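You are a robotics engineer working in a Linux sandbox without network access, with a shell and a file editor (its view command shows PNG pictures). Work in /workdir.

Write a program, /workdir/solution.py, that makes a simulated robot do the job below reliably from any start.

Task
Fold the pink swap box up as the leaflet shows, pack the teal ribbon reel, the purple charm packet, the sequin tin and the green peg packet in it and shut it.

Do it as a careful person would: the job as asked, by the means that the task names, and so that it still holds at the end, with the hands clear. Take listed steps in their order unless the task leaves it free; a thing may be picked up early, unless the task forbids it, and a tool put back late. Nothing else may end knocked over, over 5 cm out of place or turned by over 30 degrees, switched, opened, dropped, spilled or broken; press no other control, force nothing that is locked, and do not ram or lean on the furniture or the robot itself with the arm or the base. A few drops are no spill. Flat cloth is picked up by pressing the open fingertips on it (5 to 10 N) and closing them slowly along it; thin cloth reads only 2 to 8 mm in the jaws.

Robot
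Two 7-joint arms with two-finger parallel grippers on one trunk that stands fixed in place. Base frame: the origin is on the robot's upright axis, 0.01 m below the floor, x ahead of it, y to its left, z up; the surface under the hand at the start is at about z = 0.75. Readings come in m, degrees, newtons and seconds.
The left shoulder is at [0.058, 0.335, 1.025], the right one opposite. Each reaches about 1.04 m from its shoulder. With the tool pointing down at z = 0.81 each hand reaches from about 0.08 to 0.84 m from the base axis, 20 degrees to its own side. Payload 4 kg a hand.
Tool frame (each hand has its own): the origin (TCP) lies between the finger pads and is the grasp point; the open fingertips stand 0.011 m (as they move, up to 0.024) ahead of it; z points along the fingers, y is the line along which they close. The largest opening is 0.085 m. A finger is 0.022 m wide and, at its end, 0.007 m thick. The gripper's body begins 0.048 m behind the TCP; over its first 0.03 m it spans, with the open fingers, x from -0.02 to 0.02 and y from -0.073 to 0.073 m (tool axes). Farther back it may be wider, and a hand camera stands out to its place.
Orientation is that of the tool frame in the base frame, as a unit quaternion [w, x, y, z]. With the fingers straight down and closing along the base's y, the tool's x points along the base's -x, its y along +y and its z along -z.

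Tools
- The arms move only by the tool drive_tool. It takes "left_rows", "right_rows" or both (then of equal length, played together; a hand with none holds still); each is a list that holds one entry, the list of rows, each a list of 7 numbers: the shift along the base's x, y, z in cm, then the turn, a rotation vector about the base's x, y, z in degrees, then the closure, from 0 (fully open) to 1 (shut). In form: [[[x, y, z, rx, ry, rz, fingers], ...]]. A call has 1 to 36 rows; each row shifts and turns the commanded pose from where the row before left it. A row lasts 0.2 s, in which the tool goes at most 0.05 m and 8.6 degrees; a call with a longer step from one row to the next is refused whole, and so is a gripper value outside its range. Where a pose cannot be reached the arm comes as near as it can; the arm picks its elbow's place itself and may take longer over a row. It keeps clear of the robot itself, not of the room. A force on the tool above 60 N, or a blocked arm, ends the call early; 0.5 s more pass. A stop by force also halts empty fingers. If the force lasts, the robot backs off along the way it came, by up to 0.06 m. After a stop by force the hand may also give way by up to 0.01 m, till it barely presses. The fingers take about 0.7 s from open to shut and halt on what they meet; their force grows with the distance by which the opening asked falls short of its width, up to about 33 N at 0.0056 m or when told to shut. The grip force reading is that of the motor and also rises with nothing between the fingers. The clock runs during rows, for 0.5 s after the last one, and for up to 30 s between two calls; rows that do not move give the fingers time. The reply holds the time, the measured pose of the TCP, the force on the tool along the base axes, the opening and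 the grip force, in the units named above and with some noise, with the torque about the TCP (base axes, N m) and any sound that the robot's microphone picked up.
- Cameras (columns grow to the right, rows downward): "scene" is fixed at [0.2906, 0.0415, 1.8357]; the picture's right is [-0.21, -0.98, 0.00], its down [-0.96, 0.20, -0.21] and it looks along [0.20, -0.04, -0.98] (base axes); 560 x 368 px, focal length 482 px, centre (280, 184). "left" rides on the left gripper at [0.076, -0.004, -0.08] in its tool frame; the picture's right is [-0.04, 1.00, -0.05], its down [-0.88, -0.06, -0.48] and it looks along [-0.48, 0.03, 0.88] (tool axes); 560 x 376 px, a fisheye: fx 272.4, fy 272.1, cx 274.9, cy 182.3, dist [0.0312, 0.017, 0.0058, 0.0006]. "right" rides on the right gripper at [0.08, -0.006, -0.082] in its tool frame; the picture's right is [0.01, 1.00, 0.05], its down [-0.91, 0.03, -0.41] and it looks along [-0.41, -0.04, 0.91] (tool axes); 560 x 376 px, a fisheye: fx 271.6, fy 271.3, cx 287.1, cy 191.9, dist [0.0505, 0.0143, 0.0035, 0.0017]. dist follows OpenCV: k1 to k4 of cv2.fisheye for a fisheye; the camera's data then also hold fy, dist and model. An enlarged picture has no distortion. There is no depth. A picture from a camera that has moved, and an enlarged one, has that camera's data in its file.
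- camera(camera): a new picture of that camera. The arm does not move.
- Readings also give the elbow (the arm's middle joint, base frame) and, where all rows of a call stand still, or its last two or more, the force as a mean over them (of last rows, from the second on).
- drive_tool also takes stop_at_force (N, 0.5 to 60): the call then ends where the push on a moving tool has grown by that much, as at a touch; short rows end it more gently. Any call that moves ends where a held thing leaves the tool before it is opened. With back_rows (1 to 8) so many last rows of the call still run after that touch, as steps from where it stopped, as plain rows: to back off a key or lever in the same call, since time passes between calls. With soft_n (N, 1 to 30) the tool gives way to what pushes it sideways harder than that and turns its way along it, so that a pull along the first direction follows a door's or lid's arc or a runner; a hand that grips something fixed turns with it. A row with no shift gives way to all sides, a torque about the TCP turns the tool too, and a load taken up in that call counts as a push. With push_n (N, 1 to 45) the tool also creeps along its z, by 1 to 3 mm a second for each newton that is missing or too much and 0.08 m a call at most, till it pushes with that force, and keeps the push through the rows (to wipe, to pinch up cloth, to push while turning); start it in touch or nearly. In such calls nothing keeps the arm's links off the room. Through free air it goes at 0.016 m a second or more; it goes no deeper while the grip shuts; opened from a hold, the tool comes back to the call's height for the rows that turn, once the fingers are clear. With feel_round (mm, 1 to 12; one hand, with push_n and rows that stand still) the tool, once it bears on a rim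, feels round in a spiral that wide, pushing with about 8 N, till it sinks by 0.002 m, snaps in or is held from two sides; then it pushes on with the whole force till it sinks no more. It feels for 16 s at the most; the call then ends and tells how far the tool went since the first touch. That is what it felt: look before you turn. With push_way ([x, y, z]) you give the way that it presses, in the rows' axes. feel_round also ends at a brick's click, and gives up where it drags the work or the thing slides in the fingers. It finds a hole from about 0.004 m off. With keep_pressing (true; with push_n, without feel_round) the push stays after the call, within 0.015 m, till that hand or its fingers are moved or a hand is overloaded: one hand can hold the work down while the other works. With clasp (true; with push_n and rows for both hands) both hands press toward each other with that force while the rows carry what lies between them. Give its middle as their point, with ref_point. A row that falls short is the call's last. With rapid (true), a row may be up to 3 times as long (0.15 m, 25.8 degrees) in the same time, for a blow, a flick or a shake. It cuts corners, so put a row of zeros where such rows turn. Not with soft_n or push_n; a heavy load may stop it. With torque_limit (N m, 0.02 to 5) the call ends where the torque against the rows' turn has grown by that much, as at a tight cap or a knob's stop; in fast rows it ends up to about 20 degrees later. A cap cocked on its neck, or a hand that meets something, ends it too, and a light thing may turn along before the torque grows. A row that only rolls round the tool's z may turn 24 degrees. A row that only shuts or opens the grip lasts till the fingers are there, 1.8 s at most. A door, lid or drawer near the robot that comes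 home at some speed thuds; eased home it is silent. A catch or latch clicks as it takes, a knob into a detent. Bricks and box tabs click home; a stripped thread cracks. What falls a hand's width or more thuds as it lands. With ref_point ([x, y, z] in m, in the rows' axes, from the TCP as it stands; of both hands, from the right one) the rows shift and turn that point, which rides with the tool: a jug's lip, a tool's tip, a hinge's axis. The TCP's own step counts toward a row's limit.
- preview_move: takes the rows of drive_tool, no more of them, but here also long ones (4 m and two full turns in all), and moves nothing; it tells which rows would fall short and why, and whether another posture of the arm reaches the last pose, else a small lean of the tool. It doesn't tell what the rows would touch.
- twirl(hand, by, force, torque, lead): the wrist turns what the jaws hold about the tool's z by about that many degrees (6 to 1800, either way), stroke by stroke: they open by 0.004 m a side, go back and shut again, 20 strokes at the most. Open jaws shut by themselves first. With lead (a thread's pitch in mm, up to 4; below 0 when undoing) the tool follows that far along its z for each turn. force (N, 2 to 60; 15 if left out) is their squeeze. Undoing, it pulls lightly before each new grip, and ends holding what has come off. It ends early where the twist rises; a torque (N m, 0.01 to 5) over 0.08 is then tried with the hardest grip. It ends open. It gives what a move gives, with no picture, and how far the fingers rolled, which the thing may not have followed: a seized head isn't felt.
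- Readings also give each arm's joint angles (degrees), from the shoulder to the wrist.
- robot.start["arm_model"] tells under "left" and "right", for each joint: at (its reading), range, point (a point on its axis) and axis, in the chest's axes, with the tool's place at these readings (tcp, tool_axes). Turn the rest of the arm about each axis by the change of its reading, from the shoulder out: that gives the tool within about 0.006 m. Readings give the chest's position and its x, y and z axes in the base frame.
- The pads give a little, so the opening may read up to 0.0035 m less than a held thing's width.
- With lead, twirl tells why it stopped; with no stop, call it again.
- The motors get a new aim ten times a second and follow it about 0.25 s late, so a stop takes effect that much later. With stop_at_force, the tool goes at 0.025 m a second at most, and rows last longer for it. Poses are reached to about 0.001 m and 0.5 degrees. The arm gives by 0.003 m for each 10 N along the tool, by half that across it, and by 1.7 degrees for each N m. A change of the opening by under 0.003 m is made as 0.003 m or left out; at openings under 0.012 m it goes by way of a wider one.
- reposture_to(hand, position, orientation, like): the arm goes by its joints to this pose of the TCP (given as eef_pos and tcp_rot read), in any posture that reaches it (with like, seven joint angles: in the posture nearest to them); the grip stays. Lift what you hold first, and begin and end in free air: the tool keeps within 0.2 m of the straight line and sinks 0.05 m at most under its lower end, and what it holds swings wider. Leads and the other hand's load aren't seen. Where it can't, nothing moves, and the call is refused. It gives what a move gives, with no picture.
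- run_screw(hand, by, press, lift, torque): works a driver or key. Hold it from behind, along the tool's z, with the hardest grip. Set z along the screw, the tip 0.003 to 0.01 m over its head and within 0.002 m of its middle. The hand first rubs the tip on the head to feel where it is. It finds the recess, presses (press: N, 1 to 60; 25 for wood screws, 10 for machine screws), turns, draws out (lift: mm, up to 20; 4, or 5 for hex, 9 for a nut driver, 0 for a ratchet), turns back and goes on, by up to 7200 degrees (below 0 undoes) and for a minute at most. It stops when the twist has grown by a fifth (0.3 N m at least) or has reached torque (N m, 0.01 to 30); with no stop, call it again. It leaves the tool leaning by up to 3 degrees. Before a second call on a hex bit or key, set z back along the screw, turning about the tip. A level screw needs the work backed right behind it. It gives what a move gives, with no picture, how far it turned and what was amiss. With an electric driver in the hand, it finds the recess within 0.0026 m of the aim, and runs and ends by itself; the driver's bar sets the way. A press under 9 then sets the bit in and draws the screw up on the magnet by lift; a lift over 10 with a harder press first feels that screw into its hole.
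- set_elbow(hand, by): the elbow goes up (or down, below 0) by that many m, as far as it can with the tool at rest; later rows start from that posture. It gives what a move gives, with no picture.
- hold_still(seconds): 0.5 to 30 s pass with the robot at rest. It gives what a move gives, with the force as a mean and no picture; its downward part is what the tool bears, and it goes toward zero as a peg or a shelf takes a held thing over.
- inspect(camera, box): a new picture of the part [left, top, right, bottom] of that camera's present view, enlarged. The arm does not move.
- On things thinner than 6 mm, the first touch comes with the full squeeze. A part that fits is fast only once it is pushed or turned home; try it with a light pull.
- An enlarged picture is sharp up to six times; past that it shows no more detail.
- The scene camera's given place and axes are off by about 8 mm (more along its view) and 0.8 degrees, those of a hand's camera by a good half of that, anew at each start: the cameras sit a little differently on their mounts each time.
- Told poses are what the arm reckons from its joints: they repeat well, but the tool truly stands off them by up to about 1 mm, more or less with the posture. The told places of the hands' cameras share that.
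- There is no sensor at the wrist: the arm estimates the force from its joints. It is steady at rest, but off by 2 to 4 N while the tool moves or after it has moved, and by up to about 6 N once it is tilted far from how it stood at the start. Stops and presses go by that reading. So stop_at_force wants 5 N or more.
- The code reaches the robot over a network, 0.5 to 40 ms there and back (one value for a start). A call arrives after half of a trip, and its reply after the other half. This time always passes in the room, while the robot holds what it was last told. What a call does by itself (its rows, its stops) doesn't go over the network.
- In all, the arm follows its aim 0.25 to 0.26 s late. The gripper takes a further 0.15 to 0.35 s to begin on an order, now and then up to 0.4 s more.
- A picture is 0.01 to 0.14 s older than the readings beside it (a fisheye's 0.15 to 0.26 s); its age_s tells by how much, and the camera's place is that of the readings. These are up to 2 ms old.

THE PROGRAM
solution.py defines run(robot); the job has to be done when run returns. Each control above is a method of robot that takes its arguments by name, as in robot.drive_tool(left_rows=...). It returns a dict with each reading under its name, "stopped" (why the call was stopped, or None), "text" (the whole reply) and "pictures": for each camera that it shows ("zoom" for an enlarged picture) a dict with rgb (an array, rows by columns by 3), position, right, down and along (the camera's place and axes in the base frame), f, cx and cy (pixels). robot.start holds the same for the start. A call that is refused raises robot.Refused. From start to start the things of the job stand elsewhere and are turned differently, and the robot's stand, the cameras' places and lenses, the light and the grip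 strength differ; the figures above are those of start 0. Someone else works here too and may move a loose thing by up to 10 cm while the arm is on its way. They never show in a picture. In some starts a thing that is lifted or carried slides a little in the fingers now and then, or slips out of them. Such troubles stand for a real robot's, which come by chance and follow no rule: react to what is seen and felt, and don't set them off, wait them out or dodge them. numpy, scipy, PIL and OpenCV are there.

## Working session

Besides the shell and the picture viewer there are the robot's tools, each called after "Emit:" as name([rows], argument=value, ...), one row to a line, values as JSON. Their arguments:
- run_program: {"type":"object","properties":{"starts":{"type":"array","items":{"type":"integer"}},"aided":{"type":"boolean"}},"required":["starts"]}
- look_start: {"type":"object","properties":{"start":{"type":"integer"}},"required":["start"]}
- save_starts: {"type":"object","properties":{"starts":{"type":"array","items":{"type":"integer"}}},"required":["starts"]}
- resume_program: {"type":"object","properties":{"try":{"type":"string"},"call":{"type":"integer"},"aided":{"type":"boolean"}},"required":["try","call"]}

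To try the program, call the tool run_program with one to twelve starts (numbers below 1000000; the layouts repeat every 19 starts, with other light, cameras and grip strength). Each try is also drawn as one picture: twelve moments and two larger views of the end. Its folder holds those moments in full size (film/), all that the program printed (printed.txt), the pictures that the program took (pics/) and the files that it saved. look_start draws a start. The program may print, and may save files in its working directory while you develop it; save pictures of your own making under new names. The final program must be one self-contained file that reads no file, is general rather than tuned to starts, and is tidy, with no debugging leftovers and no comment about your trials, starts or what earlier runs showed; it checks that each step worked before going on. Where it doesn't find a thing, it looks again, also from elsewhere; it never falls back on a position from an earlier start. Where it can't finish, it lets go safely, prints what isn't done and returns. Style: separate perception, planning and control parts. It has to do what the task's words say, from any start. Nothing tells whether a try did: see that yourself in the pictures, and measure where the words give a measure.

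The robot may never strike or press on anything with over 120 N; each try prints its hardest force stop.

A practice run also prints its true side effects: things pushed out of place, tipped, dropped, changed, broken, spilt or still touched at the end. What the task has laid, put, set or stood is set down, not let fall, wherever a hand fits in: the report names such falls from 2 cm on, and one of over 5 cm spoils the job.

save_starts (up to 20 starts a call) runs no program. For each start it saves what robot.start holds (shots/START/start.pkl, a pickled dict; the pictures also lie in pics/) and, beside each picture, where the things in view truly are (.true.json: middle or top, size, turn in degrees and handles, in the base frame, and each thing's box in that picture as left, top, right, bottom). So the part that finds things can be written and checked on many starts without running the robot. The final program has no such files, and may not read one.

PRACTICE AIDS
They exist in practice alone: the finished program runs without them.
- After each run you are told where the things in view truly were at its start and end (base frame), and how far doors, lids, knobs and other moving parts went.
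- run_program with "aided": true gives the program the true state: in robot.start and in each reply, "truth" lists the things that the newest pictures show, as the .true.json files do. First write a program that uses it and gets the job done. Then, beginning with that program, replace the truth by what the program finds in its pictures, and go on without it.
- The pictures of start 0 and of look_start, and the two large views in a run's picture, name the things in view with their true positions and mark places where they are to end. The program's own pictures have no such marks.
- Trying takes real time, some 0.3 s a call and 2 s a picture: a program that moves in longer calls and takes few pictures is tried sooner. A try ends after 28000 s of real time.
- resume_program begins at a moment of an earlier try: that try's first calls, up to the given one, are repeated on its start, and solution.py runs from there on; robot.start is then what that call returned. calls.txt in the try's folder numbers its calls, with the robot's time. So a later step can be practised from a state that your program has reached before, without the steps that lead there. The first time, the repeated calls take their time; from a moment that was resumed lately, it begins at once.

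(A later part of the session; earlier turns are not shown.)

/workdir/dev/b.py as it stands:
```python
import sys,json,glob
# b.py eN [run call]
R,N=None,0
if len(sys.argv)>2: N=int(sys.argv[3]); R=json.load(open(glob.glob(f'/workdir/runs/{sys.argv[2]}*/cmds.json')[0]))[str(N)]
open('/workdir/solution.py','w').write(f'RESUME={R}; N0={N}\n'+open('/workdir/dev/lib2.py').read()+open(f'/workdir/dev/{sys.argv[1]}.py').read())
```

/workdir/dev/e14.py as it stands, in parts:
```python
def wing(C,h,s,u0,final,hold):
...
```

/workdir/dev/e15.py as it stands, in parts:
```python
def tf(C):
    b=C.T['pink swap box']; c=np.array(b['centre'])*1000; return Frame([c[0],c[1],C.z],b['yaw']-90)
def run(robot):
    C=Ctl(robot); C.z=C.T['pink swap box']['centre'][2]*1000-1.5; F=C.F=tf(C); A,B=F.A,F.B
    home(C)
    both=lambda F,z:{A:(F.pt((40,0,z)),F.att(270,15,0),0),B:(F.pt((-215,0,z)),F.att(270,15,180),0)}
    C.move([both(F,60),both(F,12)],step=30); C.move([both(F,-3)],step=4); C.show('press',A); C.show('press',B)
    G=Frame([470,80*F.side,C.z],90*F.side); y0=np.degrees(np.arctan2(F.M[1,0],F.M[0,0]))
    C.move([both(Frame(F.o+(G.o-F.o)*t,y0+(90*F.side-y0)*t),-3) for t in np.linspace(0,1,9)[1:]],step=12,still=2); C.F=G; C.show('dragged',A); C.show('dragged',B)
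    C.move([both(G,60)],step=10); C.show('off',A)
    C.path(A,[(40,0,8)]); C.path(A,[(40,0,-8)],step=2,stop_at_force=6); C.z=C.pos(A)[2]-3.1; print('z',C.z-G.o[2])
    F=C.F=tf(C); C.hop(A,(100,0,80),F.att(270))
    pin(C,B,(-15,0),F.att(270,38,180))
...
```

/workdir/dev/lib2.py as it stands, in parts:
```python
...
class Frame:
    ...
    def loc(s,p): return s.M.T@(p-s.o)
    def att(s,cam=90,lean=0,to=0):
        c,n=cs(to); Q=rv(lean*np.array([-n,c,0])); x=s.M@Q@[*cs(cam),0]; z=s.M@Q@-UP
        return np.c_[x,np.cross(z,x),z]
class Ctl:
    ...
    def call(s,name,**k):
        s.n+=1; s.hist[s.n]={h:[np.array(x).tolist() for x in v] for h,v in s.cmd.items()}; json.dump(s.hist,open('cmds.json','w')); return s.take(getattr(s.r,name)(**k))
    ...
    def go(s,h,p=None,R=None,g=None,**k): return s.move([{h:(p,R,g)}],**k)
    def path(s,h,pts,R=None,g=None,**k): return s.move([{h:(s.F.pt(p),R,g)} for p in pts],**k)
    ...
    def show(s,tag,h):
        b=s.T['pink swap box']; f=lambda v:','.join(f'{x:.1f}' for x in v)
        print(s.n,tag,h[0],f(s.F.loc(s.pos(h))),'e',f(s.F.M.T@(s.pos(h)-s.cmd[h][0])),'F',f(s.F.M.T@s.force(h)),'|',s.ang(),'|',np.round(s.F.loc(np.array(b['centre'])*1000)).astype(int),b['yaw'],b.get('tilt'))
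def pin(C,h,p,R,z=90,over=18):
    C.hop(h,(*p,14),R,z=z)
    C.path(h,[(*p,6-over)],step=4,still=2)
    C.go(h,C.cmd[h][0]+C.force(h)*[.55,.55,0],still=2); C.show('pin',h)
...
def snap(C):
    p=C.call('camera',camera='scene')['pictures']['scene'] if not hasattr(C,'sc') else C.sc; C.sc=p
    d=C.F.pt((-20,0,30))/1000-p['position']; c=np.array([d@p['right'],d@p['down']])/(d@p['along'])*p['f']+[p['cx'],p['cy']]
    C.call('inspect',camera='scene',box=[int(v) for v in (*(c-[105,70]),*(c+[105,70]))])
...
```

Emit:
run_program(starts=[3,4,8,11,12,17], aided=true)

```text
start 3: the program ran to its end; ended at 108 s after 25 calls; force stops 0; side effects: swap ribbon on the floor; swap box is still touched; picture: runs/034_start3/film.png
truly, at the start (base frame, m): pink swap box middle [0.651, -0.078, 0.732], turned 163.0 degrees; teal ribbon reel middle [0.571, 0.129, 0.74], turned -70.0 degrees; pink swap box inside top [0.65, -0.08, 0.733], turned 163.0 degrees; purple charm packet middle [0.803, -0.53, 0.739], turned -82.0 degrees; sequin tin middle [0.673, 0.239, 0.739], turned -127.0 degrees; green peg packet middle [0.481, -0.498, 0.739], turned -66.0 degrees; pink swap box lid flap middle [0.558, -0.382, 0.732], turned to 0.0 degrees (shut 90.0, open 0.0); pink swap box right lid wing middle [0.495, -0.26, 0.732], turned to 0.0 degrees (shut 90.0, open 0.0); pink swap box lid middle [0.588, -0.285, 0.732], turned to 0.0 degrees (shut 90.0, open 0.0); pink swap box left lid wing middle [0.678, -0.316, 0.732], turned to 0.0 degrees (shut 90.0, open 0.0); pink swap box right back ear middle [0.518, -0.153, 0.732], turned to 0.0 degrees (shut 90.0, open 0.0); pink swap box back wall middle [0.618, -0.184, 0.732], turned to -0.0 degrees (shut 90.0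, open 0.0); pink swap box right front ear middle [0.583, 0.06, 0.732], turned to -0.0 degrees (shut 90.0, open 0.0); pink swap box left back ear middle [0.719, -0.214, 0.732], turned to 0.0 degrees (shut 90.0, open 0.0); pink swap box right side middle [0.55, -0.047, 0.732], turned to 0.0 degrees (shut 90.0, open 0.0); pink swap box wall top middle [0.691, 0.054, 0.732], turned to -0.0 degrees (shut 90.0, open 0.0)
truly, at the end (base frame, m): pink swap box middle [0.48, 0.076, 0.732], turned -179.0 degrees; teal ribbon reel middle [0.417, 0.218, 0.0], turned -61.0 degrees; pink swap box inside top [0.48, 0.074, 0.733], turned -179.0 degrees; purple charm packet middle [0.803, -0.53, 0.739], turned -82.0 degrees; sequin tin middle [0.673, 0.239, 0.739], turned -127.0 degrees; green peg packet middle [0.481, -0.498, 0.739], turned -66.0 degrees; pink swap box left side middle [0.565, 0.077, 0.756], turned to 82.7 degrees (shut 90.0, open 0.0); pink swap box back wall middle [0.482, -0.035, 0.732], turned to 0.0 degrees (shut 90.0, open 0.0); pink swap box left front ear middle [0.563, 0.19, 0.755], turned to -0.8 degrees (shut 90.0, open 0.0); pink swap box right side middle [0.375, 0.074, 0.732], turned to 0.0 degrees (shut 90.0, open 0.0); pink swap box left back ear middle [0.567, -0.033, 0.755], turned to -0.8 degrees (shut 90.0, open 0.0); pink swap box right back ear middle [0.377, -0.036, 0.732], turned to 0.0 degrees (shut 90.0, open 0.0); pink swap box front wall middle [0.479, 0.187, 0.732], turned to 0.0 degrees (shut 90.0, open 0.0); pink swap box wall top middle [0.478, 0.214, 0.732], turned to -0.0 degrees (shut 90.0, open 0.0); pink swap box right front ear middle [0.373, 0.187, 0.732], turned to 0.0 degrees (shut 90.0, open 0.0); pink swap box lid middle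 [0.484, -0.14, 0.732], turned to -0.0 degrees (shut 90.0, open 0.0)
truly, parts that move: pink swap box lid flap turns from 90 (shut) to 0 (open) degrees: 0 at the start, 0 to 0 on the way, 0 at the end; pink swap box right lid wing turns from 90 (shut) to 0 (open) degrees: 0 at the start, 0 to 0.1 on the way, 0.1 at the end; pink swap box lid turns from 90 (shut) to 0 (open) degrees: 0 at the start, 0 to 0 on the way, -0 at the end; pink swap box left lid wing turns from 90 (shut) to 0 (open) degrees: 0 at the start, 0 to 0.1 on the way, 0.1 at the end; pink swap box right back ear turns from 90 (shut) to 0 (open) degrees: 0 at the start, 0 to 0 on the way, 0 at the end; pink swap box back wall turns from 90 (shut) to 0 (open) degrees: -0 at the start, -0 to -0 on the way, 0 at the end; pink swap box right front ear turns from 90 (shut) to 0 (open) degrees: -0 at the start, -0 to -0 on the way, 0 at the end; pink swap box left back ear turns from 90 (shut) to 0 (open) degrees: 0 at the start, -9 to 0 on the way, -0.8 at the end
4 press l 39.7,-0.6,3.3 e -0.3,-0.6,6.3 F -0.9,2.3,7.3 |  | [0 0 2] 163.0 0
4 press r -214.9,0.1,2.6 e 0.1,0.1,5.6 F -2.4,2.2,11.1 |  | [0 0 2] 163.0 0
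   > heard: thud
5 dragged l 39.0,-4.6,2.8 e -1.0,-4.6,5.8 F -3.4,-3.4,10.7 |  | [ -7 -18   2] 178.0 0
5 dragged r -217.7,-4.2,2.4 e -2.7,-4.2,5.4 F -4.5,-3.2,10.4 |  | [ -7 -18   2] 178.0 0
6 off l 40.3,0.4,59.1 e 0.3,0.4,-0.9 F -1.6,-0.0,-1.9 |  | [ -5 -15   2] 178.0 0
z 0.6865037812681294
12 pin r -13.8,-1.2,3.9 e 4.6,-2.8,15.9 F -0.1,0.0,25.9 |  | [ 1 -1  1] 178.0 0
14 edge l 29.0,-135.5,-0.4 e 4.0,-7.5,3.0 F 0.3,-11.1,1.7 |  | [1 4 1] 180.0 0
15 lifted l 25.0,-115.1,26.7 e 0.0,1.2,-0.3 F -1.4,-1.3,-1.0 | lside=8 | [1 6 1] -180.0 0
16 off l 26.4,-150.0,4.0 e 1.4,1.0,-0.6 F -1.3,-1.0,-0.1 |  | [1 5 1] -180.0 0
17 90 l 25.9,-94.6,41.6 e 0.9,-2.1,2.5 F -1.2,-5.9,1.3 | lside=82 | [1 6 1] -179.0 0
18 over l 25.2,-62.4,25.8 e 0.2,-2.4,5.5 F -0.6,-1.8,7.1 | lbear=-2 lfear=-2 lside=136 | [1 6 1] -179.0 0
19 rest l 25.7,-120.1,25.1 e 0.7,1.1,-0.6 F -1.7,1.0,-0.1 | lbear=-1 lfear=-1 lside=69 | [1 5 1] -179.0 0
21 over l 25.1,-61.3,24.5 e 0.1,-1.3,4.2 F -0.6,-3.6,9.0 | lbear=-8 lfear=-8 lside=138 | [1 5 1] -179.0 0
22 rest l 25.8,-120.5,25.3 e 0.8,0.7,-0.4 F -1.0,1.5,-0.3 | lside=82 | [1 5 1] -179.0 0
24 over l 25.6,-61.5,24.2 e 0.6,-1.4,3.9 F -0.4,-3.1,7.4 | lbear=-9 lfear=-9 lside=139 | [1 5 1] -179.0 0
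25 rest l 25.4,-120.2,25.4 e 0.4,1.0,-0.3 F -0.8,0.7,-1.0 | lside=83 | [1 5 1] -179.0 0

start 4: the program ran to its end; ended at 106 s after 25 calls; force stops 0; side effects: swap box is still touched; picture: runs/034_start4/film.png
truly, at the start (base frame, m): pink swap box middle [0.403, 0.144, 0.74], turned 176.0 degrees; teal ribbon reel middle [0.498, -0.17, 0.748], turned 130.0 degrees; pink swap box inside top [0.403, 0.143, 0.742], turned 176.0 degrees; purple charm packet middle [0.349, 0.444, 0.748], turned -146.0 degrees; sequin tin middle [0.609, 0.437, 0.749], turned -64.0 degrees; green peg packet middle [0.589, -0.348, 0.748], turned 144.0 degrees; pink swap box inner wall middle [0.416, 0.309, 0.74], turned to 0.0 degrees (shut 90.0, open 0.0); pink swap box left lid wing middle [0.482, -0.082, 0.74], turned to 0.0 degrees (shut 90.0, open 0.0); pink swap box wall top middle [0.414, 0.282, 0.74], turned to -0.0 degrees (shut 90.0, open 0.0); pink swap box lid middle [0.387, -0.071, 0.74], turned to 0.0 degrees (shut 90.0, open 0.0); pink swap box left front ear middle [0.517, 0.249, 0.74], turned to -0.0 degrees (shut 90.0, open 0.0); pink swap box front wall middle [0.412, 0.255, 0.74], turned to -0.0 degrees (shut 90.0, open 0.0); pink swap box lid flap middle [0.38, -0.172, 0.74], turned to 0.0 degrees (shut 90.0, open 0.0); pink swap box left back ear middle [0.5, 0.027, 0.74], turned to 0.0 degrees (shut 90.0, open 0.0); pink swap box back wall middle [0.395, 0.034, 0.74], turned to -0.0 degrees (shut 90.0, open 0.0); pink swap box right lid wing middle [0.292, -0.067, 0.74], turned to 0.0 degrees (shut 90.0, open 0.0)
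truly, at the end (base frame, m): pink swap box middle [0.464, 0.086, 0.74], turned -180.0 degrees; teal ribbon reel middle [0.563, -0.226, 0.748], turned 122.0 degrees; pink swap box inside top [0.464, 0.084, 0.742], turned -180.0 degrees; purple charm packet middle [0.349, 0.444, 0.748], turned -146.0 degrees; sequin tin middle [0.609, 0.437, 0.749], turned -64.0 degrees; green peg packet middle [0.589, -0.348, 0.748], turned 144.0 degrees; pink swap box left side middle [0.548, 0.087, 0.764], turned to 83.5 degrees (shut 90.0, open 0.0); pink swap box back wall middle [0.465, -0.025, 0.74], turned to 0.0 degrees (shut 90.0, open 0.0); pink swap box left front ear middle [0.548, 0.199, 0.764], turned to -0.6 degrees (shut 90.0, open 0.0); pink swap box right side middle [0.358, 0.085, 0.74], turned to 0.0 degrees (shut 90.0, open 0.0); pink swap box left back ear middle [0.549, -0.024, 0.764], turned to -0.6 degrees (shut 90.0, open 0.0); pink swap box right back ear middle [0.359, -0.025, 0.74], turned to 0.0 degrees (shut 90.0, open 0.0); pink swap box front wall middle [0.463, 0.197, 0.74], turned to -0.0 degrees (shut 90.0, open 0.0); pink swap box wall top middle [0.463, 0.224, 0.74], turned to -0.0 degrees (shut 90.0, open 0.0); pink swap box right front ear middle [0.358, 0.197, 0.74], turned to 0.0 degrees (shut 90.0, open 0.0); pink swap box lid middle [0.466, -0.13, 0.74], turned to -0.0 degrees (shut 90.0, open 0.0)
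truly, parts that move: pink swap box inner wall turns from 90 (shut) to 0 (open) degrees: 0 at the start, 0 to 0 on the way, -0 at the end; pink swap box left lid wing turns from 90 (shut) to 0 (open) degrees: 0 at the start, 0 to 0.1 on the way, 0.1 at the end; pink swap box wall top turns from 90 (shut) to 0 (open) degrees: -0 at the start, -0 to -0 on the way, -0 at the end; pink swap box lid turns from 90 (shut) to 0 (open) degrees: 0 at the start, -0.1 to 0 on the way, -0 at the end; pink swap box left front ear turns from 90 (shut) to 0 (open) degrees: -0 at the start, -11.6 to -0 on the way, -0.6 at the end; pink swap box front wall turns from 90 (shut) to 0 (open) degrees: -0 at the start, -0 to -0 on the way, -0 at the end; pink swap box lid flap turns from 90 (shut) to 0 (open) degrees: 0 at the start, 0 to 0 on the way, 0 at the end; pink swap box left back ear turns from 90 (shut) to 0 (open) degrees: 0 at the start, -11.6 to 0.1 on the way, -0.6 at the end
4 press l 40.0,0.5,3.1 e 0.0,0.5,6.1 F 1.4,-1.2,17.3 |  | [0 0 2] 176.0 0
4 press r -215.3,0.3,3.3 e -0.3,0.3,6.3 F -2.4,3.0,16.1 |  | [0 0 2] 176.0 0
5 dragged l 42.7,-0.7,3.4 e 2.7,-0.7,6.4 F 6.9,1.5,14.2 |  | [7 3 2] 179.0 0
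5 dragged r -212.6,0.2,3.2 e 2.4,0.2,6.2 F 0.9,5.3,13.6 |  | [7 3 2] 179.0 0
6 off l 39.7,-0.3,60.0 e -0.3,-0.3,0.0 F -0.7,-1.1,-1.7 |  | [5 3 2] 179.0 0
z 1.0367999903954797
12 pin r -14.5,-0.4,4.2 e 3.2,-1.8,16.2 F -0.0,0.3,26.4 |  | [1 0 0] 179.0 0
14 edge l 26.9,-137.9,0.1 e 1.9,-9.9,3.5 F 1.2,-16.4,0.4 |  | [1 3 0] -180.0 0
15 lifted l 27.0,-125.2,32.0 e 2.0,-8.9,5.0 F 3.9,-12.8,2.9 | lside=42 | [1 3 0] -180.0 0
16 off l 24.8,-151.0,4.8 e -0.2,0.0,0.2 F -1.0,0.3,0.5 | lside=16 | [1 3 0] -180.0 0
17 90 l 24.6,-94.2,39.2 e -0.4,-1.7,0.1 F 0.1,-5.9,-1.3 | lside=85 | [1 3 0] -180.0 0
18 over l 23.6,-63.5,26.9 e -1.4,-3.5,6.5 F 0.7,-5.1,8.9 | lbear=-3 lfear=-3 lside=136 | [1 3 0] -180.0 0
19 rest l 24.5,-120.5,25.0 e -0.5,0.7,-0.7 F 0.3,-0.7,-1.1 | lbear=-1 lfear=-1 lside=70 | [1 3 0] -180.0 0
21 over l 23.7,-62.0,25.5 e -1.3,-2.0,5.1 F -0.1,-3.8,9.8 | lbear=-10 lfear=-11 lside=140 | [1 3 0] -180.0 0
22 rest l 24.6,-121.5,25.4 e -0.4,-0.2,-0.3 F 0.9,-0.6,0.2 | lside=83 | [1 3 0] -180.0 0
24 over l 24.1,-62.4,24.9 e -0.9,-2.4,4.5 F 2.2,-4.8,7.9 | lbear=-12 lfear=-12 lside=140 | [1 3 0] -180.0 0
25 rest l 24.7,-120.6,25.1 e -0.3,0.6,-0.6 F -0.5,-0.2,0.8 | lside=84 | [1 3 0] -180.0 0

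start 8: the program ran to its end; ended at 105 s after 25 calls; force stops 0; side effects: swap box is still touched; picture: runs/034_start8/film.png
truly, at the start (base frame, m): pink swap box middle [0.506, -0.081, 0.744], turned -9.0 degrees; teal ribbon reel middle [0.555, -0.381, 0.753], turned -37.0 degrees; pink swap box inside top [0.507, -0.079, 0.746], turned -9.0 degrees; purple charm packet middle [0.757, 0.379, 0.752], turned 137.0 degrees; sequin tin middle [0.372, -0.297, 0.752], turned 35.0 degrees; green peg packet middle [0.627, 0.373, 0.751], turned -50.0 degrees; pink swap box lid middle [0.54, 0.133, 0.744], turned to 0.0 degrees (shut 90.0, open 0.0); pink swap box left lid wing middle [0.446, 0.151, 0.744], turned to 0.0 degrees (shut 90.0, open 0.0); pink swap box lid flap middle [0.556, 0.233, 0.744], turned to 0.0 degrees (shut 90.0, open 0.0); pink swap box inner wall middle [0.481, -0.244, 0.744], turned to 0.0 degrees (shut 90.0, open 0.0); pink swap box right lid wing middle [0.635, 0.121, 0.744], turned to 0.0 degrees (shut 90.0, open 0.0); pink swap box wall top middle [0.485, -0.217, 0.744], turned to -0.0 degrees (shut 90.0, open 0.0); pink swap box back wall middle [0.524, 0.029, 0.744], turned to -0.0 degrees (shut 90.0, open 0.0); pink swap box right front ear middle [0.593, -0.208, 0.744], turned to -0.0 degrees (shut 90.0, open 0.0); pink swap box front wall middle [0.489, -0.19, 0.744], turned to -0.0 degrees (shut 90.0, open 0.0); pink swap box left back ear middle [0.42, 0.045, 0.744], turned to 0.0 degrees (shut 90.0, open 0.0)
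truly, at the end (base frame, m): pink swap box middle [0.478, -0.079, 0.744], turned -7.0 degrees; teal ribbon reel middle [0.555, -0.381, 0.753], turned -37.0 degrees; pink swap box inside top [0.478, -0.077, 0.746], turned -7.0 degrees; purple charm packet middle [0.757, 0.379, 0.752], turned 137.0 degrees; sequin tin middle [0.372, -0.297, 0.752], turned 35.0 degrees; green peg packet middle [0.627, 0.373, 0.751], turned -50.0 degrees; pink swap box right side middle [0.562, -0.089, 0.768], turned to 83.5 degrees (shut 90.0, open 0.0); pink swap box back wall middle [0.491, 0.031, 0.744], turned to 0.0 degrees (shut 90.0, open 0.0); pink swap box right front ear middle [0.549, -0.201, 0.768], turned to -0.7 degrees (shut 90.0, open 0.0); pink swap box left side middle [0.373, -0.067, 0.744], turned to 0.0 degrees (shut 90.0, open 0.0); pink swap box right back ear middle [0.575, 0.02, 0.768], turned to -0.7 degrees (shut 90.0, open 0.0); pink swap box left back ear middle [0.386, 0.043, 0.744], turned to 0.0 degrees (shut 90.0, open 0.0); pink swap box front wall middle [0.465, -0.189, 0.744], turned to 0.0 degrees (shut 90.0, open 0.0); pink swap box wall top middle [0.462, -0.216, 0.744], turned to -0.0 degrees (shut 90.0, open 0.0); pink swap box left front ear middle [0.36, -0.178, 0.744], turned to 0.0 degrees (shut 90.0, open 0.0); pink swap box lid middle [0.504, 0.136, 0.744], turned to -0.0 degrees (shut 90.0, open 0.0)
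truly, parts that move: pink swap box lid turns from 90 (shut) to 0 (open) degrees: 0 at the start, 0 to 0 on the way, -0 at the end; pink swap box left lid wing turns from 90 (shut) to 0 (open) degrees: 0 at the start, 0 to 0 on the way, 0 at the end; pink swap box lid flap turns from 90 (shut) to 0 (open) degrees: 0 at the start, 0 to 0 on the way, 0 at the end; pink swap box inner wall turns from 90 (shut) to 0 (open) degrees: 0 at the start, 0 to 0 on the way, -0 at the end; pink swap box right lid wing turns from 90 (shut) to 0 (open) degrees: 0 at the start, 0 to 0.1 on the way, 0.1 at the end; pink swap box wall top turns from 90 (shut) to 0 (open) degrees: -0 at the start, -0 to -0 on the way, -0 at the end; pink swap box back wall turns from 90 (shut) to 0 (open) degrees: -0 at the start, -0 to -0 on the way, 0 at the end; pink swap box right front ear turns from 90 (shut) to 0 (open) degrees: -0 at the start, -12.8 to -0 on the way, -0.7 at the end
4 press r 40.1,-0.3,3.7 e 0.1,-0.3,6.7 F 0.3,2.4,13.4 |  | [0 0 2] -9.0 0
4 press l -215.1,-0.2,3.6 e -0.1,-0.2,6.6 F 0.6,6.2,13.4 |  | [0 0 2] -9.0 0
5 dragged r 40.6,-6.2,3.7 e 0.6,-6.2,6.7 F -0.2,-7.6,9.6 |  | [  0 -15   2] -6.0 0
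5 dragged l -216.0,-7.7,3.5 e -1.0,-7.7,6.5 F 0.4,-5.6,9.9 |  | [  0 -15   2] -6.0 0
6 off r 40.7,0.1,60.2 e 0.7,0.1,0.2 F -1.6,-1.2,-1.8 |  | [  0 -12   2] -6.0 0
z 1.124540879282108
12 pin l -14.5,-0.3,4.1 e 3.7,-4.7,16.1 F 1.2,1.0,27.4 |  | [0 0 0] -6.0 0
14 edge r 26.3,-138.6,0.2 e 1.3,-10.6,3.6 F -3.7,-14.9,2.1 |  | [-1  2  0] -6.0 0
15 lifted r 27.4,-125.4,30.7 e 2.4,-9.1,3.7 F 1.9,-14.1,3.9 | rside=40 | [-1  4  0] -7.0 0
16 off r 25.5,-150.2,3.1 e 0.5,0.8,-1.5 F -1.5,-1.8,0.4 | rside=15 | [-1  4  0] -7.0 0
17 90 r 25.6,-93.6,38.4 e 0.6,-1.1,-0.7 F -1.1,-5.8,-1.4 | rside=85 | [-1  4  0] -7.0 0
18 over r 24.7,-63.4,25.8 e -0.3,-3.4,5.4 F 0.6,-4.4,8.7 | rbear=-3 rfear=-3 rside=137 | [-1  4  0] -7.0 0
19 rest r 25.7,-120.4,24.6 e 0.7,0.8,-1.1 F -1.1,1.5,-1.1 | rside=70 | [-1  4  0] -7.0 0
21 over r 24.4,-61.4,23.9 e -0.6,-1.4,3.5 F -1.8,-4.3,8.5 | rbear=-13 rfear=-13 rside=141 | [-1  4  0] -7.0 0
22 rest r 25.5,-120.2,24.6 e 0.5,1.1,-1.1 F -1.4,-0.2,-0.5 | rside=84 | [-1  4  0] -7.0 0
24 over r 24.7,-61.7,23.9 e -0.3,-1.6,3.5 F -2.6,-4.8,6.8 | rbear=-12 rfear=-12 rside=140 | [-1  4  0] -7.0 0
25 rest r 24.8,-120.4,24.5 e -0.2,0.8,-1.2 F -1.9,-0.2,0.6 | rside=84 | [-1  4  0] -7.0 0

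start 11: the program ran to its end; ended at 109 s after 25 calls; force stops 0; side effects: swap sequins on the floor; swap box is still touched; picture: runs/034_start11/film.png
truly, at the start (base frame, m): pink swap box middle [0.55, 0.12, 0.748], turned -145.0 degrees; teal ribbon reel middle [0.622, -0.252, 0.756], turned 84.0 degrees; pink swap box inside top [0.551, 0.119, 0.749], turned -145.0 degrees; purple charm packet middle [0.514, 0.512, 0.756], turned -59.0 degrees; sequin tin middle [0.473, -0.148, 0.757], turned 66.0 degrees; green peg packet middle [0.616, 0.403, 0.755], turned -43.0 degrees; pink swap box right back ear middle [0.525, -0.031, 0.748], turned to 0.0 degrees (shut 90.0, open 0.0); pink swap box inner wall middle [0.456, 0.256, 0.748], turned to 0.0 degrees (shut 90.0, open 0.0); pink swap box left front ear middle [0.573, 0.273, 0.748], turned to -0.0 degrees (shut 90.0, open 0.0); pink swap box wall top middle [0.471, 0.234, 0.748], turned to -0.0 degrees (shut 90.0, open 0.0); pink swap box right lid wing middle [0.595, -0.115, 0.748], turned to 0.0 degrees (shut 90.0, open 0.0); pink swap box right side middle [0.463, 0.06, 0.748], turned to 0.0 degrees (shut 90.0, open 0.0); pink swap box front wall middle [0.487, 0.211, 0.748], turned to -0.0 degrees (shut 90.0, open 0.0); pink swap box back wall middle [0.613, 0.029, 0.748], turned to -0.0 degrees (shut 90.0, open 0.0); pink swap box lid middle [0.672, -0.058, 0.748], turned to 0.0 degrees (shut 90.0, open 0.0); pink swap box right front ear middle [0.399, 0.153, 0.748], turned to -0.0 degrees (shut 90.0, open 0.0)
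truly, at the end (base frame, m): pink swap box middle [0.469, 0.081, 0.748], turned -174.0 degrees; teal ribbon reel middle [0.621, -0.255, 0.756], turned 88.0 degrees; pink swap box inside top [0.47, 0.079, 0.749], turned -174.0 degrees; purple charm packet middle [0.514, 0.512, 0.756], turned -59.0 degrees; sequin tin middle [0.254, -0.121, 0.017], turned 52.0 degrees; green peg packet middle [0.616, 0.403, 0.755], turned -43.0 degrees; pink swap box left side middle [0.554, 0.089, 0.772], turned to 82.7 degrees (shut 90.0, open 0.0); pink swap box back wall middle [0.48, -0.029, 0.748], turned to 0.0 degrees (shut 90.0, open 0.0); pink swap box left front ear middle [0.543, 0.201, 0.772], turned to -1.0 degrees (shut 90.0, open 0.0); pink swap box right side middle [0.364, 0.071, 0.748], turned to 0.0 degrees (shut 90.0, open 0.0); pink swap box left back ear middle [0.565, -0.02, 0.772], turned to -1.0 degrees (shut 90.0, open 0.0); pink swap box right back ear middle [0.375, -0.039, 0.748], turned to 0.0 degrees (shut 90.0, open 0.0); pink swap box front wall middle [0.459, 0.191, 0.748], turned to 0.0 degrees (shut 90.0, open 0.0); pink swap box wall top middle [0.456, 0.219, 0.748], turned to -0.0 degrees (shut 90.0, open 0.0); pink swap box right front ear middle [0.353, 0.183, 0.748], turned to 0.0 degrees (shut 90.0, open 0.0); pink swap box lid middle [0.491, -0.134, 0.748], turned to -0.0 degrees (shut 90.0, open 0.0)
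truly, parts that move: pink swap box right back ear turns from 90 (shut) to 0 (open) degrees: 0 at the start, 0 to 0 on the way, 0 at the end; pink swap box inner wall turns from 90 (shut) to 0 (open) degrees: 0 at the start, 0 to 0 on the way, -0 at the end; pink swap box left front ear turns from 90 (shut) to 0 (open) degrees: -0 at the start, -9 to -0 on the way, -1 at the end; pink swap box wall top turns from 90 (shut) to 0 (open) degrees: -0 at the start, -0 to -0 on the way, -0 at the end; pink swap box right lid wing turns from 90 (shut) to 0 (open) degrees: 0 at the start, 0 to 0 on the way, 0 at the end; pink swap box right side turns from 90 (shut) to 0 (open) degrees: 0 at the start, 0 to 0 on the way, 0 at the end; pink swap box front wall turns from 90 (shut) to 0 (open) degrees: -0 at the start, -0 to -0 on the way, 0 at the end; pink swap box back wall turns from 90 (shut) to 0 (open) degrees: -0 at the start, -0 to -0 on the way, 0 at the end
4 press l 39.7,-1.4,3.0 e -0.3,-1.4,6.0 F 6.0,1.1,10.5 |  | [-1 -1  2] -145.0 0
4 press r -215.0,-1.3,3.1 e -0.0,-1.3,6.1 F 0.7,2.2,8.2 |  | [-1 -1  2] -145.0 0
   > heard: thud
5 dragged l 40.8,-2.7,3.0 e 0.8,-2.7,6.0 F 2.7,-1.7,9.9 |  | [ 1 -6  2] -177.0 0
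5 dragged r -214.6,-3.8,2.9 e 0.4,-3.8,5.9 F -0.8,-4.0,9.8 |  | [ 1 -6  2] -177.0 0
6 off l 40.6,-0.2,60.2 e 0.6,-0.2,0.2 F 1.1,0.7,-1.8 |  | [ 0 -4  2] -177.0 0
z 0.4104650907223686
12 pin r -13.7,-0.9,4.2 e 5.0,-3.1,16.2 F -0.2,0.6,27.7 |  | [ 2 -1  1] -177.0 0
14 edge l 27.3,-135.9,-0.1 e 2.3,-7.9,3.3 F 3.1,-12.1,2.2 |  | [1 4 1] -175.0 0
15 lifted l 28.2,-123.0,29.9 e 3.2,-6.8,2.9 F 5.1,-10.7,0.5 | lside=39 | [1 6 1] -175.0 0
16 off l 26.1,-149.6,4.1 e 1.1,1.4,-0.5 F 2.5,0.2,-2.8 | lside=14 | [1 6 1] -175.0 0
17 90 l 24.5,-93.5,40.1 e -0.5,-1.0,1.0 F 0.1,-3.6,-2.8 | lside=83 | [1 6 1] -175.0 0
18 over l 24.7,-62.4,25.5 e -0.3,-2.3,5.1 F 2.1,-2.2,4.5 | lbear=-2 lfear=-2 lside=136 | [1 6 1] -175.0 0
19 rest l 26.1,-120.2,25.3 e 1.1,1.0,-0.4 F 2.5,-0.3,-1.9 | lbear=-1 lfear=-1 lside=69 | [1 5 1] -175.0 0
21 over l 25.3,-61.4,25.0 e 0.3,-1.4,4.6 F 1.3,-2.1,4.8 | lbear=-8 lfear=-8 lside=138 | [1 5 1] -175.0 0
22 rest l 26.0,-120.6,25.7 e 1.0,0.6,-0.0 F 1.3,0.2,-1.4 | lbear=-1 lfear=-1 lside=82 | [1 5 1] -175.0 0
24 over l 25.4,-61.2,24.8 e 0.4,-1.2,4.4 F 1.5,-2.5,6.5 | lbear=-9 lfear=-9 lside=139 | [1 5 1] -174.0 0
25 rest l 26.5,-120.3,25.7 e 1.5,0.9,-0.0 F 1.2,2.4,-0.9 | lbear=-1 lfear=-1 lside=83 | [1 5 1] -174.0 0

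start 12: the program ran to its end; ended at 106 s after 25 calls; force stops 0; side effects: swap box is still touched; picture: runs/034_start12/film.png
truly, at the start (base frame, m): pink swap box middle [0.502, 0.056, 0.733], turned 171.0 degrees; teal ribbon reel middle [0.709, 0.387, 0.741], turned 100.0 degrees; pink swap box inside top [0.502, 0.054, 0.734], turned 171.0 degrees; purple charm packet middle [0.603, -0.313, 0.741], turned 100.0 degrees; sequin tin middle [0.744, -0.311, 0.741], turned 29.0 degrees; green peg packet middle [0.437, 0.433, 0.741], turned 29.0 degrees; pink swap box lid middle [0.468, -0.157, 0.733], turned to 0.0 degrees (shut 90.0, open 0.0); pink swap box left lid wing middle [0.562, -0.175, 0.733], turned to 0.0 degrees (shut 90.0, open 0.0); pink swap box lid flap middle [0.452, -0.257, 0.733], turned to 0.0 degrees (shut 90.0, open 0.0); pink swap box right lid wing middle [0.373, -0.146, 0.733], turned to 0.0 degrees (shut 90.0, open 0.0); pink swap box inner wall middle [0.528, 0.219, 0.733], turned to 0.0 degrees (shut 90.0, open 0.0); pink swap box back wall middle [0.485, -0.053, 0.733], turned to -0.0 degrees (shut 90.0, open 0.0); pink swap box left back ear middle [0.589, -0.069, 0.733], turned to 0.0 degrees (shut 90.0, open 0.0); pink swap box wall top middle [0.523, 0.193, 0.733], turned to -0.0 degrees (shut 90.0, open 0.0); pink swap box front wall middle [0.519, 0.166, 0.733], turned to -0.0 degrees (shut 90.0, open 0.0); pink swap box right back ear middle [0.38, -0.036, 0.733], turned to 0.0 degrees (shut 90.0, open 0.0)
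truly, at the end (base frame, m): pink swap box middle [0.472, 0.081, 0.733], turned -180.0 degrees; teal ribbon reel middle [0.709, 0.387, 0.741], turned 100.0 degrees; pink swap box inside top [0.472, 0.08, 0.734], turned -180.0 degrees; purple charm packet middle [0.603, -0.313, 0.741], turned 100.0 degrees; sequin tin middle [0.744, -0.311, 0.741], turned 29.0 degrees; green peg packet middle [0.437, 0.433, 0.741], turned 29.0 degrees; pink swap box left side middle [0.578, 0.082, 0.734], turned to 2.6 degrees (shut 90.0, open 0.0); pink swap box back wall middle [0.472, -0.029, 0.733], turned to 0.0 degrees (shut 90.0, open 0.0); pink swap box left front ear middle [0.577, 0.194, 0.734], turned to 0.0 degrees (shut 90.0, open 0.0); pink swap box right side middle [0.366, 0.081, 0.733], turned to 0.0 degrees (shut 90.0, open 0.0); pink swap box left back ear middle [0.578, -0.028, 0.734], turned to 0.0 degrees (shut 90.0, open 0.0); pink swap box right back ear middle [0.367, -0.029, 0.733], turned to 0.0 degrees (shut 90.0, open 0.0); pink swap box front wall middle [0.471, 0.192, 0.733], turned to 0.0 degrees (shut 90.0, open 0.0); pink swap box wall top middle [0.471, 0.219, 0.733], turned to -0.0 degrees (shut 90.0, open 0.0); pink swap box right front ear middle [0.366, 0.193, 0.733], turned to 0.0 degrees (shut 90.0, open 0.0); pink swap box lid middle [0.473, -0.135, 0.733], turned to -0.0 degrees (shut 90.0, open 0.0)
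truly, parts that move: pink swap box lid turns from 90 (shut) to 0 (open) degrees: 0 at the start, -0.1 to 0 on the way, -0 at the end; pink swap box left lid wing turns from 90 (shut) to 0 (open) degrees: 0 at the start, 0 to 0.1 on the way, 0.1 at the end; pink swap box lid flap turns from 90 (shut) to 0 (open) degrees: 0 at the start, 0 to 0 on the way, 0 at the end; pink swap box right lid wing turns from 90 (shut) to 0 (open) degrees: 0 at the start, 0 to 0 on the way, 0 at the end; pink swap box inner wall turns from 90 (shut) to 0 (open) degrees: 0 at the start, 0 to 0 on the way, -0 at the end; pink swap box back wall turns from 90 (shut) to 0 (open) degrees: -0 at the start, -0 to -0 on the way, 0 at the end; pink swap box left back ear turns from 90 (shut) to 0 (open) degrees: 0 at the start, 0 to 0 on the way, 0 at the end; pink swap box wall top turns from 90 (shut) to 0 (open) degrees: -0 at the start, -0 to -0 on the way, -0 at the end
4 press l 40.6,-0.3,2.9 e 0.6,-0.3,5.9 F 1.6,2.7,11.9 |  | [0 0 2] 171.0 0
4 press r -215.1,-0.1,2.7 e -0.1,-0.1,5.7 F -1.9,4.3,14.4 |  | [0 0 2] 171.0 0
5 dragged l 39.5,-4.7,2.8 e -0.5,-4.7,5.8 F -0.7,-3.4,11.5 |  | [-2 -7  2] 178.0 0
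5 dragged r -216.7,-1.1,2.7 e -1.7,-1.1,5.7 F -2.7,1.6,12.3 |  | [-2 -7  2] 178.0 0
6 off l 40.7,0.1,59.9 e 0.7,0.1,-0.1 F -0.1,-0.3,0.9 |  | [-1 -5  2] 179.0 0
z 0.4247777585410404
12 pin r -13.9,-0.5,4.2 e 1.9,-3.0,16.2 F -0.1,2.0,29.2 |  | [ 0 -1  1] 179.0 0
14 edge l 28.3,-136.1,-0.0 e 3.3,-8.1,3.4 F 2.0,-11.4,2.1 |  | [1 3 1] 179.0 0
15 lifted l 24.8,-114.9,26.1 e -0.2,1.3,-0.9 F 0.2,1.4,0.9 | lside=3 | [2 5 1] 180.0 0
16 off l 25.4,-151.3,4.8 e 0.4,-0.3,0.2 F -0.0,1.1,-0.1 |  | [2 4 1] 180.0 0
17 90 l 25.3,-92.0,38.7 e 0.3,0.5,-0.4 F 1.1,1.0,1.9 |  | [2 4 1] 180.0 0
18 over l 25.2,-59.7,19.5 e 0.2,0.3,-0.9 F 1.4,1.9,1.3 |  | [2 4 1] 180.0 0
19 rest l 26.2,-120.7,24.7 e 1.2,0.5,-1.0 F 0.4,0.7,1.0 |  | [2 4 1] 180.0 0
21 over l 25.3,-59.9,20.4 e 0.3,0.1,0.0 F -2.1,-0.4,1.1 |  | [2 4 1] -180.0 0
22 rest l 25.9,-121.1,24.9 e 0.9,0.2,-0.8 F 0.2,1.2,1.3 |  | [2 4 1] -180.0 0
24 over l 25.4,-59.4,19.9 e 0.4,0.6,-0.5 F 0.8,1.1,0.1 |  | [2 3 1] -180.0 0
25 rest l 26.1,-120.9,25.0 e 1.1,0.3,-0.7 F 1.6,0.8,1.7 |  | [2 3 1] -180.0 0

start 17: the program ran to its end; ended at 105 s after 25 calls; force stops 0; side effects: swap box is still touched; picture: runs/034_start17/film.png
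truly, at the start (base frame, m): pink swap box middle [0.584, 0.108, 0.748], turned 155.0 degrees; teal ribbon reel middle [0.653, 0.38, 0.757], turned 154.0 degrees; pink swap box inside top [0.583, 0.107, 0.75], turned 155.0 degrees; purple charm packet middle [0.607, -0.224, 0.755], turned -50.0 degrees; sequin tin middle [0.431, 0.22, 0.756], turned -102.0 degrees; green peg packet middle [0.559, -0.327, 0.755], turned -18.0 degrees; pink swap box left lid wing middle [0.576, -0.131, 0.748], turned to 0.0 degrees (shut 90.0, open 0.0); pink swap box lid middle [0.491, -0.087, 0.748], turned to 0.0 degrees (shut 90.0, open 0.0); pink swap box lid flap middle [0.447, -0.178, 0.748], turned to 0.0 degrees (shut 90.0, open 0.0); pink swap box right lid wing middle [0.403, -0.049, 0.748], turned to 0.0 degrees (shut 90.0, open 0.0); pink swap box left back ear middle [0.631, -0.036, 0.748], turned to 0.0 degrees (shut 90.0, open 0.0); pink swap box back wall middle [0.536, 0.008, 0.748], turned to -0.0 degrees (shut 90.0, open 0.0); pink swap box right front ear middle [0.537, 0.255, 0.748], turned to -0.0 degrees (shut 90.0, open 0.0); pink swap box right side middle [0.488, 0.154, 0.748], turned to 0.0 degrees (shut 90.0, open 0.0); pink swap box right back ear middle [0.441, 0.054, 0.748], turned to 0.0 degrees (shut 90.0, open 0.0); pink swap box front wall middle [0.631, 0.208, 0.748], turned to -0.0 degrees (shut 90.0, open 0.0)
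truly, at the end (base frame, m): pink swap box middle [0.505, 0.087, 0.748], turned 170.0 degrees; teal ribbon reel middle [0.653, 0.38, 0.757], turned 154.0 degrees; pink swap box inside top [0.505, 0.085, 0.75], turned 170.0 degrees; purple charm packet middle [0.607, -0.224, 0.755], turned -50.0 degrees; sequin tin middle [0.376, 0.229, 0.756], turned -110.0 degrees; green peg packet middle [0.559, -0.327, 0.755], turned -18.0 degrees; pink swap box left side middle [0.589, 0.072, 0.772], turned to 81.4 degrees (shut 90.0, open 0.0); pink swap box back wall middle [0.486, -0.023, 0.748], turned to 0.0 degrees (shut 90.0, open 0.0); pink swap box left front ear middle [0.609, 0.182, 0.772], turned to -0.9 degrees (shut 90.0, open 0.0); pink swap box right side middle [0.401, 0.105, 0.748], turned to 0.0 degrees (shut 90.0, open 0.0); pink swap box left back ear middle [0.57, -0.037, 0.772], turned to -0.9 degrees (shut 90.0, open 0.0); pink swap box right back ear middle [0.382, -0.004, 0.748], turned to 0.1 degrees (shut 90.0, open 0.0); pink swap box front wall middle [0.524, 0.196, 0.748], turned to 0.0 degrees (shut 90.0, open 0.0); pink swap box wall top middle [0.529, 0.223, 0.748], turned to -0.0 degrees (shut 90.0, open 0.0); pink swap box right front ear middle [0.421, 0.216, 0.748], turned to 0.0 degrees (shut 90.0, open 0.0); pink swap box lid middle [0.467, -0.126, 0.748], turned to -0.0 degrees (shut 90.0, open 0.0)
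truly, parts that move: pink swap box left lid wing turns from 90 (shut) to 0 (open) degrees: 0 at the start, 0 to 0.1 on the way, 0.1 at the end; pink swap box lid turns from 90 (shut) to 0 (open) degrees: 0 at the start, 0 to 0 on the way, -0 at the end; pink swap box lid flap turns from 90 (shut) to 0 (open) degrees: 0 at the start, 0 to 0 on the way, 0 at the end; pink swap box right lid wing turns from 90 (shut) to 0 (open) degrees: 0 at the start, 0 to 0.1 on the way, 0.1 at the end; pink swap box left back ear turns from 90 (shut) to 0 (open) degrees: 0 at the start, -4.6 to 0.1 on the way, -0.9 at the end; pink swap box back wall turns from 90 (shut) to 0 (open) degrees: -0 at the start, -0 to -0 on the way, 0 at the end; pink swap box right front ear turns from 90 (shut) to 0 (open) degrees: -0 at the start, -0 to -0 on the way, 0 at the end; pink swap box right side turns from 90 (shut) to 0 (open) degrees: 0 at the start, 0 to 0 on the way, 0 at the end
4 press l 39.8,-0.2,3.6 e -0.2,-0.2,6.6 F 0.6,4.9,12.5 |  | [0 0 2] 155.0 0
4 press r -215.6,-0.2,3.2 e -0.6,-0.2,6.2 F -3.2,3.9,12.6 |  | [0 0 2] 155.0 0
5 dragged l 40.5,-7.2,3.7 e 0.5,-7.2,6.7 F 3.7,-6.2,13.0 |  | [  7 -44   2] 168.0 0
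5 dragged r -211.8,-1.8,3.1 e 3.2,-1.8,6.1 F 1.9,2.0,11.5 |  | [  7 -44   2] 168.0 0
6 off l 39.7,0.3,60.0 e -0.3,0.3,0.0 F 1.9,0.1,-0.2 |  | [  6 -41   2] 168.0 0
z 1.1120201403416559
12 pin r -14.6,0.5,3.8 e 5.6,-3.6,15.8 F 2.4,0.6,24.7 |  | [ 1 -1  0] 168.0 0
14 edge l 26.3,-135.9,-0.0 e 1.3,-7.9,3.4 F 2.0,-12.6,0.1 |  | [-1  4  0] 169.0 0
15 lifted l 26.9,-123.0,30.4 e 1.9,-6.8,3.4 F 2.4,-13.1,-0.5 | lside=39 | [-1  6  0] 170.0 0
16 off l 24.4,-151.6,5.1 e -0.6,-0.6,0.5 F 1.7,0.1,1.6 | lside=14 | [-1  6  0] 170.0 0
17 90 l 24.2,-95.1,41.5 e -0.8,-2.6,2.4 F 2.3,-6.1,0.3 | lside=81 | [-1  6  0] 170.0 0
18 over l 24.7,-62.8,25.7 e -0.3,-2.8,5.3 F -0.1,-3.3,6.9 | lside=135 | [-1  6  0] 170.0 0
19 rest l 25.2,-121.1,25.3 e 0.2,0.2,-0.4 F 0.3,-0.3,0.1 | lbear=-1 lfear=-1 lside=68 | [-1  6  0] 170.0 0
21 over l 25.2,-62.4,24.6 e 0.2,-2.4,4.2 F 1.0,-3.3,7.8 | lbear=-4 lfear=-4 lside=137 | [-1  6  0] 170.0 0
22 rest l 25.1,-121.4,25.0 e 0.1,-0.2,-0.7 F -0.3,0.9,1.3 | lbear=-1 lfear=-1 lside=81 | [-1  6  0] 170.0 0
24 over l 24.9,-62.9,24.3 e -0.1,-2.9,3.9 F 1.4,-1.9,7.8 | lbear=-5 lfear=-5 lside=137 | [0 6 0] 170.0 0
25 rest l 25.5,-121.7,25.5 e 0.5,-0.5,-0.2 F 0.1,-0.5,-2.0 | lside=81 | [0 6 0] 170.0 0
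```

```bash
cd /workdir; ls -l --time-style=full-iso solution.py runs/034_start*/printed.txt runs/033_start0/printed.txt
```

```text
-rw-r--r-- 1 agent agent 2422 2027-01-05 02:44:15.171661785 +0000 runs/033_start0/printed.txt
-rw-r--r-- 1 agent agent 1496 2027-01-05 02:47:43.054033154 +0000 runs/034_start11/printed.txt
-rw-r--r-- 1 agent agent 1280 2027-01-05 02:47:29.087432688 +0000 runs/034_start12/printed.txt
-rw-r--r-- 1 agent agent 1457 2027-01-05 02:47:29.438229665 +0000 runs/034_start17/printed.txt
-rw-r--r-- 1 agent agent 1458 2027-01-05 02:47:30.784941285 +0000 runs/034_start3/printed.txt
-rw-r--r-- 1 agent agent 1428 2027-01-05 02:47:37.958025098 +0000 runs/034_start4/printed.txt
-rw-r--r-- 1 agent agent 1437 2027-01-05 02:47:25.847931319 +0000 runs/034_start8/printed.txt
-rw-r--r-- 1 agent agent 8651 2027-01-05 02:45:17.206231197 +0000 solution.py
```

```bash
cd /workdir && python3 - <<'EOF'
s=open('/workdir/dev/e14.py').read()
s=s[:s.index('def run')].replace('z=177','z=158').replace(',177)',',158)').replace('u0-32','u0-40').replace('x=12','x=16')
s+='''def tf(C):
    b=C.T['pink swap box']; c=np.array(b['centre'])*1000; C.F=Frame([c[0],c[1],749.7],b['yaw']-90); return C.F
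def run(robot):
    C=Ctl(robot); F=C.F=Frame([482,63,749.7],94.2); A,B=F.A,F.B; h=B
    wing(C,A,1,-83,165,10)
    C.go(B,g=14,still=1); C.path(B,[(-84,5,186)],R=F.att(270,30,90),step=6); C.go(B,g=0,still=3); C.show('regrip',B)
    wing(C,A,-1,-83,165,10); snap(C)
    p=C.cmd[B][0]; F=tf(C); u=F.loc(p)[0]
    pin(C,A,(0,0),F.att(270,30,0),z=90)
    C.go(B,g=14,still=1); C.path(B,[(u,0,212)],R=F.att(270),step=6); C.go(B,g=0,still=3); C.show('regrip',B)
    C.call('camera',camera=A); C.call('camera',camera=B)
'''
open('/workdir/dev/e16.py','w').write(s)
EOF
tail -1 runs/033_start0/calls.txt; python3 dev/b.py e16 033 154
```

```text
154 389.7 s camera
```

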